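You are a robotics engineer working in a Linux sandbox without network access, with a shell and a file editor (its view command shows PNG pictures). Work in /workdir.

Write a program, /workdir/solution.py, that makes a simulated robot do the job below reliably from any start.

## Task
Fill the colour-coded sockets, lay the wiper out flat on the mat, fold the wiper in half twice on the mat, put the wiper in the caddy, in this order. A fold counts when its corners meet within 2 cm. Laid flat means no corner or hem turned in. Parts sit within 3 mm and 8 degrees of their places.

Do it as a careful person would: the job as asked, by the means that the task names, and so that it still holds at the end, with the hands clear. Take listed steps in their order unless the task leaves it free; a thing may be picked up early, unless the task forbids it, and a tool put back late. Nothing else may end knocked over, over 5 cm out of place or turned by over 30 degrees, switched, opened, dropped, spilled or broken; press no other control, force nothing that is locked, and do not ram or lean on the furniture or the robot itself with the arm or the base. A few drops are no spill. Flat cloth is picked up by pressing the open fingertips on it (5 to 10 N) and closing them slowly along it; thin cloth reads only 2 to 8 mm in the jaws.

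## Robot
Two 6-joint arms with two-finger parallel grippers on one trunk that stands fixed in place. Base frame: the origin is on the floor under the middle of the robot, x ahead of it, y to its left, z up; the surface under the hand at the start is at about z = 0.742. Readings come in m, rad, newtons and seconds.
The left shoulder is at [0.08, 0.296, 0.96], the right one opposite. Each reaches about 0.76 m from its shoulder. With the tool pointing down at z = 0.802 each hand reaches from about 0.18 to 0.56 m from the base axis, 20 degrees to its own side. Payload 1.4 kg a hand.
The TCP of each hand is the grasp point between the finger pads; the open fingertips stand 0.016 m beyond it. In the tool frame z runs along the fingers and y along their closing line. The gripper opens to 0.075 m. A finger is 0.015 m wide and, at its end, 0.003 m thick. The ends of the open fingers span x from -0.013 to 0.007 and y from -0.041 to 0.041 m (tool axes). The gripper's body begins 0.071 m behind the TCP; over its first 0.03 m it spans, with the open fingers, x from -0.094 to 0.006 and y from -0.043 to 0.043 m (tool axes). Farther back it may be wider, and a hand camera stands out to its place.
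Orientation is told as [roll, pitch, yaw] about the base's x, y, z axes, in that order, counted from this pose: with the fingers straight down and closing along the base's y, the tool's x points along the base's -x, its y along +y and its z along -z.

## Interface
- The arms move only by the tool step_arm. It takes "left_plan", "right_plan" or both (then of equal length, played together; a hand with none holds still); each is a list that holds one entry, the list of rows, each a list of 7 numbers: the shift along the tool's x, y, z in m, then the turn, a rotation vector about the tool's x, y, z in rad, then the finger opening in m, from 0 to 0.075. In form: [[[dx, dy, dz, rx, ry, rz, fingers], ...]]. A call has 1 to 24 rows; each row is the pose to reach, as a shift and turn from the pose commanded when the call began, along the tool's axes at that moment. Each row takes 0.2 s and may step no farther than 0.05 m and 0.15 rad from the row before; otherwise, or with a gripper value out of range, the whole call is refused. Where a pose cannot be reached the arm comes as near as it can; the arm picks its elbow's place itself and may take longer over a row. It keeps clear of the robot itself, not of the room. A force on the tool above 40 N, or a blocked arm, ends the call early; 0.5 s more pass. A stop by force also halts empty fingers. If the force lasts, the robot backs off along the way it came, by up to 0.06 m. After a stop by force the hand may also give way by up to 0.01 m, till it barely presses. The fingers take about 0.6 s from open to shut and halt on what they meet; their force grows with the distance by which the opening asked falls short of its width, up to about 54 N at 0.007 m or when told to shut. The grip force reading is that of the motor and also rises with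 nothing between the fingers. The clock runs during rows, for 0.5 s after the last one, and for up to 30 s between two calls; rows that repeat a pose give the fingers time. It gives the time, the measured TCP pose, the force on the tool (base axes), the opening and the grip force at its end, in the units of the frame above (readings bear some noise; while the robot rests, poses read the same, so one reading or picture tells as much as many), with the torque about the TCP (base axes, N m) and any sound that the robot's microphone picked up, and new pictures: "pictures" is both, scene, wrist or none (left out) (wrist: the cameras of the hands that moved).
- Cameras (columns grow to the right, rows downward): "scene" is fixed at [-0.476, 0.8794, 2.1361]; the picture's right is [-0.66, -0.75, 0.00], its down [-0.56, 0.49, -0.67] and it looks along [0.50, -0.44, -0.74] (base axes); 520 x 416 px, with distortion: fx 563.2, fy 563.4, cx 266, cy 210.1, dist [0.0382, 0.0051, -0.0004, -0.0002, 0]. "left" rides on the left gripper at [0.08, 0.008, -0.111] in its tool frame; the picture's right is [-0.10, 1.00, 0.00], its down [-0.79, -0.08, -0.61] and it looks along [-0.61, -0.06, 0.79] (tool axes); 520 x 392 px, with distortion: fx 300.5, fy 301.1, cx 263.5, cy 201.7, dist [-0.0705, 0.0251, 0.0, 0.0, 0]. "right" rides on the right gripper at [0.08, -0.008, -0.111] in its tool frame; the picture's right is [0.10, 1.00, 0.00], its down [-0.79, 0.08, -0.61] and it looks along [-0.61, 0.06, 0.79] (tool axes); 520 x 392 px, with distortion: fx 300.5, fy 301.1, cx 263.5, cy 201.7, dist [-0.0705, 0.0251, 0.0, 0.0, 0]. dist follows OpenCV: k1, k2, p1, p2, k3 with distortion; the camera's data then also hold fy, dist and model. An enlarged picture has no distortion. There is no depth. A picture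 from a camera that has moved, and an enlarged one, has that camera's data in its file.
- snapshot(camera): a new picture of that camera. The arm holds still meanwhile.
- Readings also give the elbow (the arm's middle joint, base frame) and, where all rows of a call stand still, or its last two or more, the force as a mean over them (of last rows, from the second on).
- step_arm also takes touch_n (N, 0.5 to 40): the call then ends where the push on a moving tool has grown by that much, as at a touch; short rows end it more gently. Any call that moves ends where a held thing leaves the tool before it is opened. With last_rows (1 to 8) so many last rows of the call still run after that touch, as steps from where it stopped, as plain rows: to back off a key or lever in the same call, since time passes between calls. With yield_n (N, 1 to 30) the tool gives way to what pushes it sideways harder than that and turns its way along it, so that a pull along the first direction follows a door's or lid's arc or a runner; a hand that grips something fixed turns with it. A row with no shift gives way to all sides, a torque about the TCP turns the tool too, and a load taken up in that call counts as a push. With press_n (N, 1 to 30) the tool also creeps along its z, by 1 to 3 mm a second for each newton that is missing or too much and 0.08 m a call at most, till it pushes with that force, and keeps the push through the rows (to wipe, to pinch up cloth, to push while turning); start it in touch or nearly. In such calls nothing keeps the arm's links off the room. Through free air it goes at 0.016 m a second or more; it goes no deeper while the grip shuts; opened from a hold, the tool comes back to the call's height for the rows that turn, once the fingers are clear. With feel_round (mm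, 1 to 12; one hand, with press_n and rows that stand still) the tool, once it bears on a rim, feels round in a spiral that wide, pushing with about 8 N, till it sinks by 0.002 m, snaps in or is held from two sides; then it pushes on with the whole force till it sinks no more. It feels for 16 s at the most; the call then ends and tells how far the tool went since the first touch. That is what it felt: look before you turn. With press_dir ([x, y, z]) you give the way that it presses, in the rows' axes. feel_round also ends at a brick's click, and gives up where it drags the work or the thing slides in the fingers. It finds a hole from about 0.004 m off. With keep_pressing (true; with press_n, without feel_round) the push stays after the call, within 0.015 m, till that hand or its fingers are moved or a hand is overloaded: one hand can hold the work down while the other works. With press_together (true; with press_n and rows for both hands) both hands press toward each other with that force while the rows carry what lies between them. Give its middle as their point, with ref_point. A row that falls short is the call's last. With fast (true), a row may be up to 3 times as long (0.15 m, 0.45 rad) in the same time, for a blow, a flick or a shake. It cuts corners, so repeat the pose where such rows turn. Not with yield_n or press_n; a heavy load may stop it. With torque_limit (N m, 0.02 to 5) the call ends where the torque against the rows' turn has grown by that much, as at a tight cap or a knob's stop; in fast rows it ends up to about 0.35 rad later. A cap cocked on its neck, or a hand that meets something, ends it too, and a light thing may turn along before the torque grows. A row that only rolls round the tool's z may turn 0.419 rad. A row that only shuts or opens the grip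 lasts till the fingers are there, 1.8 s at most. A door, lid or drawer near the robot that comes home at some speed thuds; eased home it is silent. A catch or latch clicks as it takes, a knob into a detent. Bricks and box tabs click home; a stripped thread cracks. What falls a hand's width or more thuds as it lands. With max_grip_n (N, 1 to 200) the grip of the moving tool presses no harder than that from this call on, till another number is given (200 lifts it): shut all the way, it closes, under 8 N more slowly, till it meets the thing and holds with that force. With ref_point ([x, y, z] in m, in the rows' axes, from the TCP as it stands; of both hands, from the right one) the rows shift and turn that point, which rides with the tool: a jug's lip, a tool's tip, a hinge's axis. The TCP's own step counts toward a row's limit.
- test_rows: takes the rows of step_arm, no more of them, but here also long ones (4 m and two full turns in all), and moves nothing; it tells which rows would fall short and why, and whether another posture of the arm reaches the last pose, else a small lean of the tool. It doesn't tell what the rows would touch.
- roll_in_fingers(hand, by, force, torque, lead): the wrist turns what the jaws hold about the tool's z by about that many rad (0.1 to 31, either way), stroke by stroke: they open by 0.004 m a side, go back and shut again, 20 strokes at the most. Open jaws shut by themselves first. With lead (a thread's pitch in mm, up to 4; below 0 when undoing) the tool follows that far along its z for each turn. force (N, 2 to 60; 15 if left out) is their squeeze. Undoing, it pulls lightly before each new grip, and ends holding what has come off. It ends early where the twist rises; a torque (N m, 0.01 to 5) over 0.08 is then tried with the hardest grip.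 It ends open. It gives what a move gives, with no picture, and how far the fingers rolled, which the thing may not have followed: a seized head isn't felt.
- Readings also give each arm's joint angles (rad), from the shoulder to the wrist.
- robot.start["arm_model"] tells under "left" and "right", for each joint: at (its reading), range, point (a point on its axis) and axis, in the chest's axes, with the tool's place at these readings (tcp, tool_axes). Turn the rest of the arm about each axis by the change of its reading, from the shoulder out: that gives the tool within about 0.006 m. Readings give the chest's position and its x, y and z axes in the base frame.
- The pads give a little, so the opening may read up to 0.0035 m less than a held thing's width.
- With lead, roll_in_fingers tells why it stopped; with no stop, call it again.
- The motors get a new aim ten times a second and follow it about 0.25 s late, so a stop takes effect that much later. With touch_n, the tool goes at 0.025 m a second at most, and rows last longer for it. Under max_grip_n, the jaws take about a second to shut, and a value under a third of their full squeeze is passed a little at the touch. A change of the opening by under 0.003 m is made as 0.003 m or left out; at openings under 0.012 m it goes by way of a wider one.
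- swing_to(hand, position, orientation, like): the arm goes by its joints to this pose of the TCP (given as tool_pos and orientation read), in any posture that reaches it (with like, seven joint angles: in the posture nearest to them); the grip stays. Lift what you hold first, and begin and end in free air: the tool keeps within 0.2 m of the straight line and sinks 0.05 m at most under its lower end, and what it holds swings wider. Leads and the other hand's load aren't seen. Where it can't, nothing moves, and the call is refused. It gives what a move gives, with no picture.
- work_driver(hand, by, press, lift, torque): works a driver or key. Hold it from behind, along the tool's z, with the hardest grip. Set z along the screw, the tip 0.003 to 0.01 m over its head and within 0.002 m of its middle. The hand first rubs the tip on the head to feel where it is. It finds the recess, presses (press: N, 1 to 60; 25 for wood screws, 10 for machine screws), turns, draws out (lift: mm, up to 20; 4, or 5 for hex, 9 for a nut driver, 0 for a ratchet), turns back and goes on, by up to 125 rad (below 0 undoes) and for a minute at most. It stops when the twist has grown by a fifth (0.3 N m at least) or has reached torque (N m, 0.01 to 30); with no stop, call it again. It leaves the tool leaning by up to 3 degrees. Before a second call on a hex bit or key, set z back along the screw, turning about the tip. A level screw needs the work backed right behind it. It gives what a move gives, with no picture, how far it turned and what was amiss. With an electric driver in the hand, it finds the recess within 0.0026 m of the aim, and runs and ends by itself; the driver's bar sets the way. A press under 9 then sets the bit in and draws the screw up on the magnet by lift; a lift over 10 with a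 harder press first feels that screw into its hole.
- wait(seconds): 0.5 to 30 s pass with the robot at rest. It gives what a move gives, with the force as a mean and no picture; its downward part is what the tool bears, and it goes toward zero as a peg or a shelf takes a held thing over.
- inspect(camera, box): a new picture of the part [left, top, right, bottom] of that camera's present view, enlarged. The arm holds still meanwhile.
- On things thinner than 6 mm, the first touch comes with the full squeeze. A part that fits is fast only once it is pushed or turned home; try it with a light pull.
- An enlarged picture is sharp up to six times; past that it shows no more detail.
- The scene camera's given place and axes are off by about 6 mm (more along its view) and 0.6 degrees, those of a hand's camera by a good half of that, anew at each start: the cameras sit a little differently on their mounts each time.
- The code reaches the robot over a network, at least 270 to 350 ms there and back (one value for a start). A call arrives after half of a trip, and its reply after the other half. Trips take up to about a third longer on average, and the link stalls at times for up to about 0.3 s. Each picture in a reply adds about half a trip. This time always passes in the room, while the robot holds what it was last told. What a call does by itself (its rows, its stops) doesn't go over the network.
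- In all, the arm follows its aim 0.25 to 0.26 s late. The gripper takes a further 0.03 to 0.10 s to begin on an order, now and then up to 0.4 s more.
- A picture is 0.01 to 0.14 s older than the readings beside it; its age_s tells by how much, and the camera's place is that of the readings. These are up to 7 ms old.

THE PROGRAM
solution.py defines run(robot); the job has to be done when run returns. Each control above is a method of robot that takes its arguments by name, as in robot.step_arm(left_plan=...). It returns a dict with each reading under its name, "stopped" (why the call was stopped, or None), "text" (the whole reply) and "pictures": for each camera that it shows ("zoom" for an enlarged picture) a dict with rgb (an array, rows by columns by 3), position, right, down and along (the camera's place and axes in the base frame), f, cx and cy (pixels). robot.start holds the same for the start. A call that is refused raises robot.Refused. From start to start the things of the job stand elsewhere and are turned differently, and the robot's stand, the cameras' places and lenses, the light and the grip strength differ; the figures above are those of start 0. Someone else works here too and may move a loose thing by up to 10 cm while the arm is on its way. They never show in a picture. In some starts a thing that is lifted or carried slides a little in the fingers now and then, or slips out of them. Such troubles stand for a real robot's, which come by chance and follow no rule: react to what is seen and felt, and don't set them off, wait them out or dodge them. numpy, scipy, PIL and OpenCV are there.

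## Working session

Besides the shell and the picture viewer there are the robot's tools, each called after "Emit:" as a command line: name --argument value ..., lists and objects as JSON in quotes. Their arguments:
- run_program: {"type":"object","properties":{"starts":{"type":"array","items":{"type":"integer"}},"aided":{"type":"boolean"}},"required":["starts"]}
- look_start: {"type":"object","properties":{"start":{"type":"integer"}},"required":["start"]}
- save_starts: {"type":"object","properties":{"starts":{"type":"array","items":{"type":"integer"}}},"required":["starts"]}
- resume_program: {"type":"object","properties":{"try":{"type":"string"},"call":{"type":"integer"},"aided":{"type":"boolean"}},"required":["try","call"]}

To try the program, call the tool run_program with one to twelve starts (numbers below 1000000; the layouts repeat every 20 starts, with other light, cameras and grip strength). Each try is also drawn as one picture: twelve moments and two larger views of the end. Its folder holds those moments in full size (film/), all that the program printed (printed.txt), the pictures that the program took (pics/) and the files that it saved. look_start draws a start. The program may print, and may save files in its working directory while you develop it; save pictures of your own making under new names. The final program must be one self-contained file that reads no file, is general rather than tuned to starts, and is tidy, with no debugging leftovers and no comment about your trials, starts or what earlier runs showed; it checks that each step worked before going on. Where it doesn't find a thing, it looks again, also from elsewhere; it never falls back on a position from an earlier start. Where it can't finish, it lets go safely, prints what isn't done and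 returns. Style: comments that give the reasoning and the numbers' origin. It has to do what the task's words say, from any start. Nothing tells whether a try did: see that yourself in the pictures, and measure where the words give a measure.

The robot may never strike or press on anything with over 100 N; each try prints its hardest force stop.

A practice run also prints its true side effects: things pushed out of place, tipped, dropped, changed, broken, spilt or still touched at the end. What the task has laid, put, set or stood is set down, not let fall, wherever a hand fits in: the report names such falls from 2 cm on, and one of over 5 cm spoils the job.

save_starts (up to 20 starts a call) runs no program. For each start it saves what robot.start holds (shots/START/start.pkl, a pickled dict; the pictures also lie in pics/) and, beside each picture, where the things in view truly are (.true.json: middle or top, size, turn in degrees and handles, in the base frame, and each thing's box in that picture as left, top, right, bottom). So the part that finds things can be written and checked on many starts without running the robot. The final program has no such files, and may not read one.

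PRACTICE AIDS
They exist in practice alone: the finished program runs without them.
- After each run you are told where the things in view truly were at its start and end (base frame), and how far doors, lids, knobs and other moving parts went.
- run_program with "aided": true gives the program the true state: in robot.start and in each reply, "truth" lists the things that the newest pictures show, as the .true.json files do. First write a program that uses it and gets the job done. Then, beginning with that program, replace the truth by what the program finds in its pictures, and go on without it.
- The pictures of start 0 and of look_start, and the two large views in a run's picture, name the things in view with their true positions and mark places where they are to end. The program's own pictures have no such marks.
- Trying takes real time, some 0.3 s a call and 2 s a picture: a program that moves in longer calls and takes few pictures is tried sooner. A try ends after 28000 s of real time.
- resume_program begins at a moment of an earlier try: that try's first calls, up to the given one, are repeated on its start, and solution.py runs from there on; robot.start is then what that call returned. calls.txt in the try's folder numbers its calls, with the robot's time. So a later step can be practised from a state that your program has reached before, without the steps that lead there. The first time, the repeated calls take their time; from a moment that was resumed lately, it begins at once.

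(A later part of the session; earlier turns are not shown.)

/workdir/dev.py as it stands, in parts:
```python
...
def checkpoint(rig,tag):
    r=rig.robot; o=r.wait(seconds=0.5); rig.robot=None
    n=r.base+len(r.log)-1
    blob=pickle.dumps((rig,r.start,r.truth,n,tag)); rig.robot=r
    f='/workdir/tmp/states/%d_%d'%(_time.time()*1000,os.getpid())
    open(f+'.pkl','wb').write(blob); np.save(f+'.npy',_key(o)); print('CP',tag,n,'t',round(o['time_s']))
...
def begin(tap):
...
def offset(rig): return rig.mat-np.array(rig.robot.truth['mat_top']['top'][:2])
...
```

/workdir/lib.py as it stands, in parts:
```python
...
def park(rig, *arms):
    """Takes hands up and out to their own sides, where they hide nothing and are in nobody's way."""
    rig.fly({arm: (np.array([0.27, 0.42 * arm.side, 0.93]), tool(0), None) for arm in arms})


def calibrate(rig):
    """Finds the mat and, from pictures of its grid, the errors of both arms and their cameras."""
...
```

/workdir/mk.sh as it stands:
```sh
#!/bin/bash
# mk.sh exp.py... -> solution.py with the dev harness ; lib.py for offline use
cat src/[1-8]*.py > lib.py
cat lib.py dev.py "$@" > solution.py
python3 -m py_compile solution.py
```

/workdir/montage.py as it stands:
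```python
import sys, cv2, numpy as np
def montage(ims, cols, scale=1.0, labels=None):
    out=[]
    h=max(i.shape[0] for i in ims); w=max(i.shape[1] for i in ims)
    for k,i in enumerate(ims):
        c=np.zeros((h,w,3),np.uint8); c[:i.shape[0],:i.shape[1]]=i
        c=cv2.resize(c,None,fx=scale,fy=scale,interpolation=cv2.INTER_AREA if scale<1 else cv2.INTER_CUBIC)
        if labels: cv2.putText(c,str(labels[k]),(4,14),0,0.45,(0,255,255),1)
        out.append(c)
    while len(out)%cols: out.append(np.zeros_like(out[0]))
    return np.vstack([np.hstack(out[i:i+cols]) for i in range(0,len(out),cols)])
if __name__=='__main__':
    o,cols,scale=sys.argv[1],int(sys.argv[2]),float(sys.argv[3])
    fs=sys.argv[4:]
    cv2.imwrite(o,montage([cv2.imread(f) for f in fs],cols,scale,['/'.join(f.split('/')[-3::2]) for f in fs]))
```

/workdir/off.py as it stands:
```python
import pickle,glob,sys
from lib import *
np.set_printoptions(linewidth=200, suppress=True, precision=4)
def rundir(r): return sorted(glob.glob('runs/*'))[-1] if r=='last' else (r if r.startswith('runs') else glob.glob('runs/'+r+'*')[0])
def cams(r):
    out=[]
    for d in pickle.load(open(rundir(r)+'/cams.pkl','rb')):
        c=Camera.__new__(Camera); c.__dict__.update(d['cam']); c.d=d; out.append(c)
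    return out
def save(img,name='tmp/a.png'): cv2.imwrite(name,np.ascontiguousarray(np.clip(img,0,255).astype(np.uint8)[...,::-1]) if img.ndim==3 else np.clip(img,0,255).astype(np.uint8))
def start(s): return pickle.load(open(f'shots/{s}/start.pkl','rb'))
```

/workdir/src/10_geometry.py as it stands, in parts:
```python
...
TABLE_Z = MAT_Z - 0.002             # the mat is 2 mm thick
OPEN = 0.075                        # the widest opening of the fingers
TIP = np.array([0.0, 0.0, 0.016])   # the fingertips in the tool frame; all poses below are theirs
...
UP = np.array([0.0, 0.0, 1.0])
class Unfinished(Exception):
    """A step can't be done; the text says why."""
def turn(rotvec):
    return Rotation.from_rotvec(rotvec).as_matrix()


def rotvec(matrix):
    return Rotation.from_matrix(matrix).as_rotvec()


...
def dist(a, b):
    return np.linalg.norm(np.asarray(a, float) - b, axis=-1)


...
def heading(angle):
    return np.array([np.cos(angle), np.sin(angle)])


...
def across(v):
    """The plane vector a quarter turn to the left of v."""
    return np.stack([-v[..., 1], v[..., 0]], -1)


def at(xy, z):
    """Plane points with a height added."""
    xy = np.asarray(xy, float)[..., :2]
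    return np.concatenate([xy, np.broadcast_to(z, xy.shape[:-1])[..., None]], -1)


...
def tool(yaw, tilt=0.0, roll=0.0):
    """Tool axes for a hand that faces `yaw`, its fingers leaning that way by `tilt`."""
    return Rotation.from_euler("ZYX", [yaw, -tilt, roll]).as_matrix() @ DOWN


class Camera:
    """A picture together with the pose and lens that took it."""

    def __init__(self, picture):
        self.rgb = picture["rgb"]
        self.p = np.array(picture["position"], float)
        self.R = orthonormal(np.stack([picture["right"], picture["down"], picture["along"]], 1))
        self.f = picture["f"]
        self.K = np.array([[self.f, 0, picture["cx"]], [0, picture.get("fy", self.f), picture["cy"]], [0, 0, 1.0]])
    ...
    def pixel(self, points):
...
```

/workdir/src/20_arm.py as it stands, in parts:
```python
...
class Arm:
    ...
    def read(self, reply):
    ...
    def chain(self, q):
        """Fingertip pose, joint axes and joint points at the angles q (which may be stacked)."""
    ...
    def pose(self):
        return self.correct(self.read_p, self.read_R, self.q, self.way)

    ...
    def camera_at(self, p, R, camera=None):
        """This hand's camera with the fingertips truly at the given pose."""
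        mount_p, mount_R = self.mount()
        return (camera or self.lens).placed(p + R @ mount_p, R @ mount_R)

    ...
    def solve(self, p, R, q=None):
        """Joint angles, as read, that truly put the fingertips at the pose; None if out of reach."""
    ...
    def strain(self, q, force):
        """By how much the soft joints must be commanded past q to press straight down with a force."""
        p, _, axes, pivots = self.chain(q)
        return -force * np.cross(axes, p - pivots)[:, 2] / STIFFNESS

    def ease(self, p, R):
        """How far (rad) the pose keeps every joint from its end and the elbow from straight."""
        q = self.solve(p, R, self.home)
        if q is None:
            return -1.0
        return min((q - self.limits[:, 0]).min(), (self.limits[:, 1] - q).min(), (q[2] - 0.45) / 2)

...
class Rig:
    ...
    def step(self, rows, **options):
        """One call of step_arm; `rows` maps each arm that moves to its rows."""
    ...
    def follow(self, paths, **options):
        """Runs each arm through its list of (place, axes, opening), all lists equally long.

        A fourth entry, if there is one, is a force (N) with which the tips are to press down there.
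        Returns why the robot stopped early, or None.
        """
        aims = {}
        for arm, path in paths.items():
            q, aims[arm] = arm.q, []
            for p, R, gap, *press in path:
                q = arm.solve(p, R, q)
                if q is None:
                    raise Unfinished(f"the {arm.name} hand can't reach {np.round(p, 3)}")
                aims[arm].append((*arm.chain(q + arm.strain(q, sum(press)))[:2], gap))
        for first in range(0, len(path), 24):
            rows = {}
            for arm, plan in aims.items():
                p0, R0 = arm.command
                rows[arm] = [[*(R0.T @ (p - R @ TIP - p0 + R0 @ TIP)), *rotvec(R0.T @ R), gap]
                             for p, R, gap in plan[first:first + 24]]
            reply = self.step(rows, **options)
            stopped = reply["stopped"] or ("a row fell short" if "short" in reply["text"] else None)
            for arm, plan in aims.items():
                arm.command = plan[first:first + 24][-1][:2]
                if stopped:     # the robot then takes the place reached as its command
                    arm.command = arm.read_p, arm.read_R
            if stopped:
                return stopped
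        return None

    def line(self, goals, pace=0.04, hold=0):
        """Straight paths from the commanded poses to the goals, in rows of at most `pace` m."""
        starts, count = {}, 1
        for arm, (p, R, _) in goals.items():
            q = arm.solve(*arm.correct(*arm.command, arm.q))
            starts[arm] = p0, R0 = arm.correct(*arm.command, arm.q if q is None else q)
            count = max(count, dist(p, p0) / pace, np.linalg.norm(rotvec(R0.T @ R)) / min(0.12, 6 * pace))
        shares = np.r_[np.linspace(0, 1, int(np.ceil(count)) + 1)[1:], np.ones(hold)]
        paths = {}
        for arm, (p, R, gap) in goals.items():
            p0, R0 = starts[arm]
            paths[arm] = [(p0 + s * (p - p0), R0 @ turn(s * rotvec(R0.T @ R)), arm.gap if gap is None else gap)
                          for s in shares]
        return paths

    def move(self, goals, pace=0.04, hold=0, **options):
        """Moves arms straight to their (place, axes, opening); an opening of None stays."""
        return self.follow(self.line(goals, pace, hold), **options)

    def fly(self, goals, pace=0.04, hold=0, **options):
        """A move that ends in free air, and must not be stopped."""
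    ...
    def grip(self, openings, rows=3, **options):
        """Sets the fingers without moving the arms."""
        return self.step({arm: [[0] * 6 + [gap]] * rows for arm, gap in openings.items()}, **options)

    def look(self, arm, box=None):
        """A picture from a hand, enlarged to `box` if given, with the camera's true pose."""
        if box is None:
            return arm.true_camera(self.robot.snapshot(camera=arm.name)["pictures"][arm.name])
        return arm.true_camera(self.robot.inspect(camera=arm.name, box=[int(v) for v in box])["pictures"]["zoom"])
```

```bash
cd /workdir && python3 - <<'E'
s=open('src/20_arm.py').read()
a=s.index("        aims = {}\n"); b=s.index("    def line(self")
s=s[:a]+'''        aims = {}
        for arm, path in paths.items():
            q, aims[arm] = arm.q, []
            for p, R, gap, *press in path:
                q = arm.solve(p, R, q)
                if q is None:
                    raise Unfinished(f"the {arm.name} hand can't reach {np.round(p, 3)}")
                p, R = arm.chain(q + arm.strain(q, sum(press)))[:2]
                aims[arm].append((p - R @ TIP, R, gap))
        rows = {arm: [(arm.command[0] - arm.command[1] @ TIP, arm.command[1], arm.gap)] for arm in aims}
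        for i in range(len(path)):      # rows longer than the robot takes (0.05 m, 0.15 rad) are split
            pairs = {arm: (rows[arm][-1], aims[arm][i]) for arm in aims}
            count = int(max(max(dist(a[0], b[0]) / 0.048, np.linalg.norm(rotvec(a[1].T @ b[1])) / 0.145)
                            for a, b in pairs.values())) + 1
            for arm, (a, b) in pairs.items():
                rows[arm] += [(*between(a, b, (k + 1) / count), b[2]) for k in range(count)]
        for first in range(0, len(rows[arm]) - 1, 24):
            plans = {}
            for arm, plan in rows.items():
                p0, R0, _ = plan[first]
                plans[arm] = [[*(R0.T @ (p - p0)), *rotvec(R0.T @ R), gap] for p, R, gap in plan[first + 1:first + 25]]
            reply = self.step(plans, **options)
            stopped = reply["stopped"] or ("a row fell short" if "short" in reply["text"] else None)
            for arm, plan in rows.items():
                p, R, _ = plan[:first + 25][-1]
                # After a stop the robot takes the place reached as its command.
                arm.command = (arm.read_p, arm.read_R) if stopped else (p + R @ TIP, R)
            if stopped:
                return stopped
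        return None

'''+s[b:]
s=s.replace('''            p0, R0 = starts[arm]
            paths[arm] = [(p0 + s * (p - p0), R0 @ turn(s * rotvec(R0.T @ R)), arm.gap if gap is None else gap)
                          for s in shares]''','''            paths[arm] = [(*between(starts[arm], (p, R), s), arm.gap if gap is None else gap) for s in shares]''')
open('src/20_arm.py','w').write(s)
s=open('src/10_geometry.py').read()
s=s.replace('''class Camera:''','''def between(a, b, share):
    """The pose (place, axes) that share of the way from pose a to pose b."""
    return a[0] + share * (b[0] - a[0]), a[1] @ turn(share * rotvec(a[1].T @ b[1]))


class Camera:''')
open('src/10_geometry.py','w').write(s)
E
cat > p3.py <<'E'
PARTS={'wax stick':(0.0115,0.061,-0.08),'red gauge':(0.01,0.065,-0.04),'green gauge':(0.01,0.065,0),'tip brush':(0.011,0.072,0.04),'oil dropper':(0.0135,0.084,0.08)}
def room(xy,z,yaw,gap,others):
    best=1
    for o,r,top in others:
        h=top-z
        f,lat=(o-xy)@heading(yaw),abs((o-xy)@across(heading(yaw)))
        best=min(best,np.hypot(max(-0.007-f,f-0.013-0.65*h,0),max(gap/2-lat,lat-gap/2-0.003-0.32*h,0))-r)
    return best
def truth_xy(rig,name): return np.array(rig.robot.truth[name]['centre'][:2])+offset(rig)
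def zoom(rig,arm,point,half=100):
    u,v=arm.camera_at(*arm.pose).pixel(point); u=np.clip(u,half,520-half); v=np.clip(v,half*.75,392-half*.75)
    return rig.look(arm,[u-half,v-half*.75,u+half,v+half*.75])
def survey(rig):
    l,r=rig.left,rig.right; rig.note='survey'
    for x,y,z in ((0.20,0.36,0.96),(0.32,0.36,0.97),(0.43,0.33,0.95)):
        rig.fly({a:(np.array([x,y*a.side,z]),tool(0),OPEN) for a in rig.arms},hold=1)
        rig.look(l); rig.look(r)
    park(rig,r)
def one(rig,name,places,hole,miss=(0,0)):
    l=rig.left; rad,H,_=PARTS[name]; xy=places[name]; z=TABLE_Z+0.029; gap=2*rad+0.02
    others=[(places[k],PARTS[k][0],TABLE_Z+PARTS[k][1]) for k in places if k!=name]
    best=None
    for tilt in (0,0.15,0.3):
        for yaw in np.arange(-1.6,1.7,0.2):
            R=tool(yaw,tilt); e=min(l.ease(at(xy,0.88),R),l.ease(at(xy,z),R))
            sc=min(room(xy,z,yaw,gap,others),0.012)*100+min(e,0.15)*10-0.1*abs(yaw-0.3)-tilt
            if best is None or sc>best[0]: best=sc,yaw,tilt
    _,yaw,tilt=best; R=tool(yaw,tilt)
    rig.fly({l:(at(xy,0.86),R,gap)},hold=1); rig.note='hover '+name; rig.look(l); xy=truth_xy(rig,name)
    g=xy-0.003*heading(yaw)
    rig.fly({l:(at(g,0.80),R,gap)},pace=0.02); bias=g-l.pose[0][:2]
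    rig.fly({l:(at(g+bias,z),R,gap)},pace=0.015); e0=(l.pose[0]-at(g,z))*1000
    rig.note='down '+name; zoom(rig,l,at(xy,0.76))
    rig.grip({l:0},rows=4); rig.note='shut '+name; c=zoom(rig,l,at(xy,0.76)); w=l.width
    p,Rg=l.pose; foot=Rg.T@(at(xy,TABLE_Z)-p); foot[1]=0
    rig.fly({l:(at(g,0.88),R,0)},pace=0.02)
    Ri=turn([0,0,0.6-yaw])@Rg
    rig.fly({l:(at(hole,0.85)-Ri@foot,Ri,0)}); 
    rig.fly({l:(at(hole,0.79)-Ri@foot,Ri,0)},pace=0.02); rig.note='over '+name; rig.look(l)
    def err(): p,R=l.pose; return at(hole+miss,0.764)-(p+R@foot)
    bias=np.zeros(2); E=[]
    for h in (0.016,0.009,0.003,-0.006):
        bias+=err()[:2]; s=rig.move({l:(at(hole+miss+bias,0.764+h)-Ri@foot,Ri,0)},pace=0.005); E.append((err()*1000).round(1).tolist())
        if h==0.003: rig.note='near '+name; zoom(rig,l,at(hole,0.775))
    print(name,'yaw %.1f tilt %.2f'%(yaw,tilt),e0.round(1),'w',w,'foot',(foot*1000).round(1),E,s,l.force)
    if err()[2]<0.003:
        rig.note='rim '+name; zoom(rig,l,at(hole,0.775))
        o=rig.step({l:[[0]*6+[0]]*3},press_n=8,feel_round=3,press_dir=(l.command[1].T@-UP).tolist()); l.command=l.read_p,l.read_R
        print('   feel',err()*1000,o['stopped'],o['text'][-200:].split('\n')[-1])
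        bias=np.zeros(2)-err()[:2]
    rig.move({l:(at(hole+miss+bias,0.742)-Ri@foot,Ri,0)},pace=0.006); print('   in',(err()*1000).round(1),l.force)
    rig.grip({l:2*rad+0.008},rows=3); rig.note='open '+name; zoom(rig,l,at(hole,0.775))
    p=l.pose[0]; rig.fly({l:(at(p,0.86),Ri,None)},pace=0.02); rig.note='done '+name; rig.look(l); del places[name]
    print('   true',((truth_xy(rig,name)-hole)*1000).round(1),rig.robot.truth[name]['centre'][2],rig.robot.truth[name]['tilt'])
def experiment(tap):
    rig=begin(tap); l=rig.left
    if rig.tag=='start': calibrate(rig); checkpoint(rig,'cal')
    survey(rig)
    places={k:truth_xy(rig,k) for k in PARTS}
    for k in PARTS:
        cad=np.array(tap.truth['caddy']['centre'][:2])+offset(rig)
        one(rig,k,places,cad+[-0.1323,PARTS[k][2]])
E
./mk.sh ecloth.py p3.py
```

```text
(no output)
```

Emit:
resume_program --try "010_start0" --call 50 --aided true

```text
start 0: the program ran to its end; ended at 142 s after 60 calls; force stops 0; side effects: none; picture: runs/035_start0/film.png
truly, at the start (base frame, m): oil dropper middle [0.234, 0.334, 0.782], turned 131.0 degrees; tip brush middle [0.233, 0.413, 0.776], turned 118.0 degrees; green gauge middle [0.215, 0.179, 0.773], turned -56.0 degrees; red gauge middle [0.249, 0.243, 0.773], turned -59.0 degrees; wax stick middle [0.323, 0.478, 0.771], turned -139.0 degrees; wiper middle [0.451, -0.362, 0.742], its own corners [[0.273, -0.248, 0.744], [0.298, -0.513, 0.742], [0.635, -0.481, 0.741], [0.603, -0.205, 0.743]], 99% lying open; mat top [0.42, -0.07, 0.742], turned -90.0 degrees; caddy top [0.488, 0.275, 0.744], turned -90.0 degrees; caddy middle [0.46, 0.275, 0.752], turned -90.0 degrees
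truly, at the end (base frame, m): oil dropper middle [0.234, 0.334, 0.782], turned 131.0 degrees; tip brush middle [0.233, 0.413, 0.776], turned 118.0 degrees; green gauge middle [0.247, 0.197, 0.75], turned -62.0 degrees; red gauge middle [0.328, 0.234, 0.776], turned -48.0 degrees; wax stick middle [0.328, 0.194, 0.774], turned -127.0 degrees; wiper middle [0.451, -0.362, 0.742], its own corners [[0.273, -0.248, 0.744], [0.298, -0.513, 0.742], [0.635, -0.481, 0.741], [0.603, -0.205, 0.743]], 99% lying open; mat top [0.42, -0.07, 0.742], turned -90.0 degrees; caddy top [0.488, 0.275, 0.744], turned -90.0 degrees; caddy middle [0.46, 0.275, 0.752], turned -90.0 degrees
truly, parts that move: spares box lid flap turns from 90 (shut) to 0 (open) degrees: 0 at the start, 0 to 0 on the way, 0 at the end
wax stick yaw 0.4 tilt 0.00 [ 0.9 -0.2  3.5] w 0.0214 foot [-2.6  0.  32.6] [[-0.7, 0.4, -17.4], [0.9, -0.7, -10.3], [0.1, -0.1, -4.8], [-0.3, -0.5, 4.3]] None [ 0.4 -0.7  0.5]
   in [-0.4 -0.2 19.8] [ 0.7 -0.5 -0.3]
   true [ 0.3 -1. ] 0.774 0
red gauge yaw 0.4 tilt 0.00 [-0.8 -0.1  1.4] w 0.0187 foot [-4.3  0.  29.8] [[0.1, 0.2, -16.5], [-0.7, -0.2, -10.1], [0.1, 0.1, -3.8], [-0.4, 0.0, 5.2]] None [-0.3  0.1 -0.8]
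   in [-0.5 -0.4 20. ] [0.  0.  4.8]
   true [ 0.3 -1. ] 0.776 0
Traceback (most recent call last):
  File "solution.py", line 832, in experiment
    one(rig,k,places,cad+[-0.1323,PARTS[k][2]])
    ~~~^^^^^^^^^^^^^^^^^^^^^^^^^^^^^^^^^^^^^^^^
  File "solution.py", line 806, in one
    rig.fly({l:(at(g,0.88),R,0)},pace=0.02)
    ~~~~~~~^^^^^^^^^^^^^^^^^^^^^^^^^^^^^^^^
  File "solution.py", line 422, in fly
    raise Unfinished(f"a move was cut short: {stopped}")
<run_path>.Unfinished: a move was cut short: stopped in row 5 (left hand): the held thing left the tool; the commanded pose is now the measured one
```

```bash
cd /workdir && python3 - <<'E'
from off import *
from montage import montage
C=cams('035')
cv2.imwrite('tmp/a.png',montage([c.rgb[...,::-1].copy() for c in C[:6:2]+C[6:13]+C[-5:]],4,0.75,[c.d['note'] for c in C[:6:2]+C[6:13]+C[-5:]]))
L=pickle.load(open('runs/035_start0/log.pkl','rb'))
for n,k,o in L[-4:]: print(n,{a:o[a] for a in o if a in('time_s','left_tool_pos','left_finger_gap','left_grasp_force','sound','stopped')})
print(L[-1][2]['text'][:600]); print([t for t in L[-1][2]['truth'] if 'green' in t['name']])
E
```

```text
inspect {'stopped': None}
step_arm {'stopped': None, 'time_s': 139.5, 'left_tool_pos': [0.2109, 0.1755, 0.7872], 'left_finger_gap': 0.0185, 'left_grasp_force': 54.0}
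inspect {'stopped': None}
step_arm {'stopped': 'stopped in row 5 (left hand): the held thing left the tool; the commanded pose is now the measured one', 'time_s': 141.6, 'left_tool_pos': [0.2098, 0.1763, 0.8648], 'left_finger_gap': 0.0, 'left_grasp_force': 41.9}
time_s: 141.6
left_tool_pos: [0.2098, 0.1763, 0.8648]
left_orientation: [-0.007, 0.028, 0.419]
left_ft_force: [-0.5, 0.0, -1.5]
left_torque: [0.02, -0.02, 0.02]
left_finger_gap: 0.0
left_grasp_force: 41.9
left_joint angles: [0.487, -0.084, 0.0, 2.388, 0.85, 1.545, 0.906]
left_elbow: [0.0581, 0.301, 1.223]
right_tool_pos: [0.2655, -0.4099, 0.9439]
right_orientation: [0.009, 0.028, 0.012]
right_ft_force: [1.1, 0.7, 1.3]
right_torque: [0.03, 0.02, 0.0]
right_finger_gap: 0.0749
right_grasp_force: 0.1
right_joint angles: [-0.41, 0.04, 0.0, 1.934, 1.197, 1.574, -0.422]
right_elbow: [0.088, -0.3119, 
[{'name': 'green gauge', 'centre': [0.25, 0.199, 0.751], 'size': [0.02, 0.02, 0.065], 'yaw': -61.0, 'tilt': 88, 'foot_top_z': [0.738, 0.764]}]
```

View /workdir/tmp/a.png

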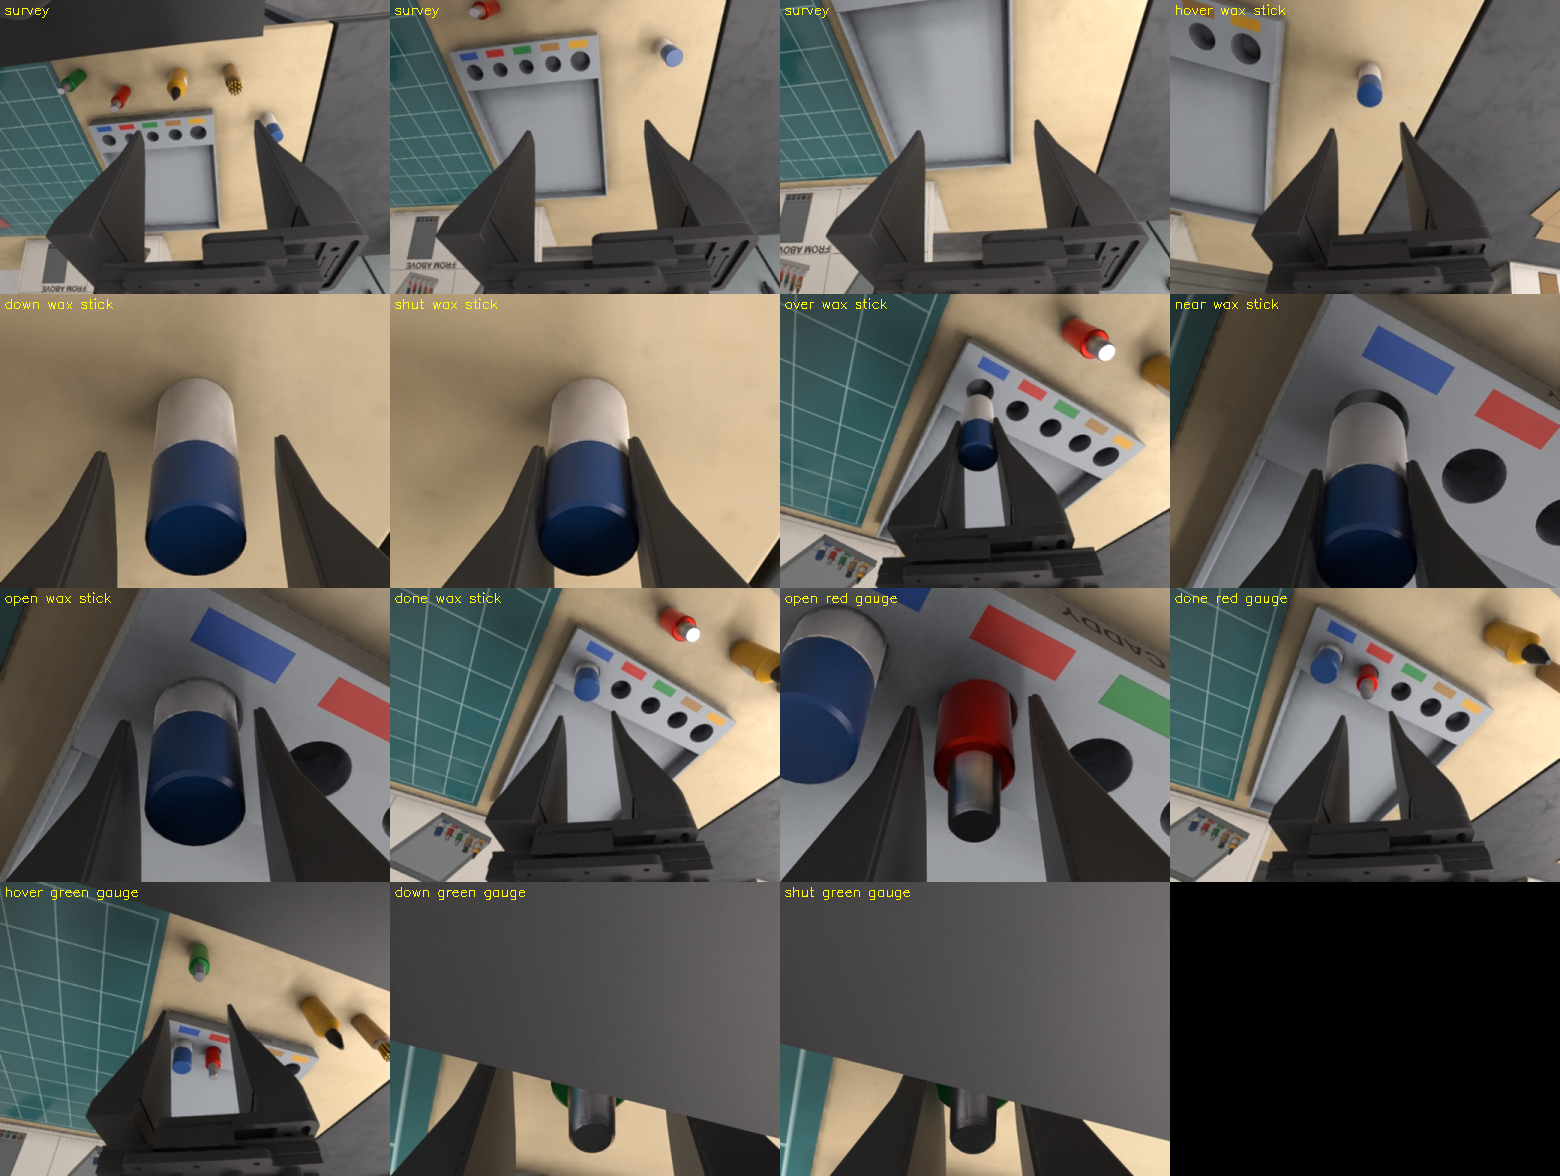

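```bash
cd /workdir && python3 - <<'E'
s=open('p3.py').read()
s=s.replace("-0.1*abs(yaw-0.3)-tilt","-0.1*abs(yaw-0.3)-tilt-100*max(0,0.17-l.camera_at(at(xy,z),R).p[0])")
s=s.replace("""    print(name,'yaw %.1f tilt %.2f'%(yaw,tilt),e0.round(1),'w',w,'foot',(foot*1000).round(1),E,s,l.force)""","""    print(name[:3],'%.1f %.2f'%(yaw,tilt),w,(foot*1000).round(),E[-1],s or '',end=' ')""")
s=s.replace("print('   in',(err()*1000).round(1),l.force)","print('in',(err()*1000).round(1)[2],end=' ')")
s=s.replace("print('   true',","print(")
s=s.replace("""        one(rig,k,places,cad+[-0.1323,PARTS[k][2]])""","""        try: one(rig,k,places,cad+[-0.1323,PARTS[k][2]])
        except Unfinished as e:
            print(k,rig.note,str(e)[:90],l.pose[0].round(3)); tap.wait(seconds=2); rig.fly({l:(at(l.pose[0],0.88),l.pose[1],None)}); survey(rig); print('  ',tap.truth[k]['centre'],tap.truth[k]['tilt'])
    checkpoint(rig,'parts')""")
s=s.replace("    places={k:truth_xy(rig,k) for k in PARTS}","    places={k:truth_xy(rig,k) for k in PARTS}; print('off',(offset(rig)*1000).round())")
s=s.replace("    for k in PARTS:\n        cad","    for k in PARTS:\n        places={n:truth_xy(rig,n) for n in places}\n        cad")
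open('p3.py','w').write(s)
E
./mk.sh ecloth.py p3.py
```

```text
(no output)
```

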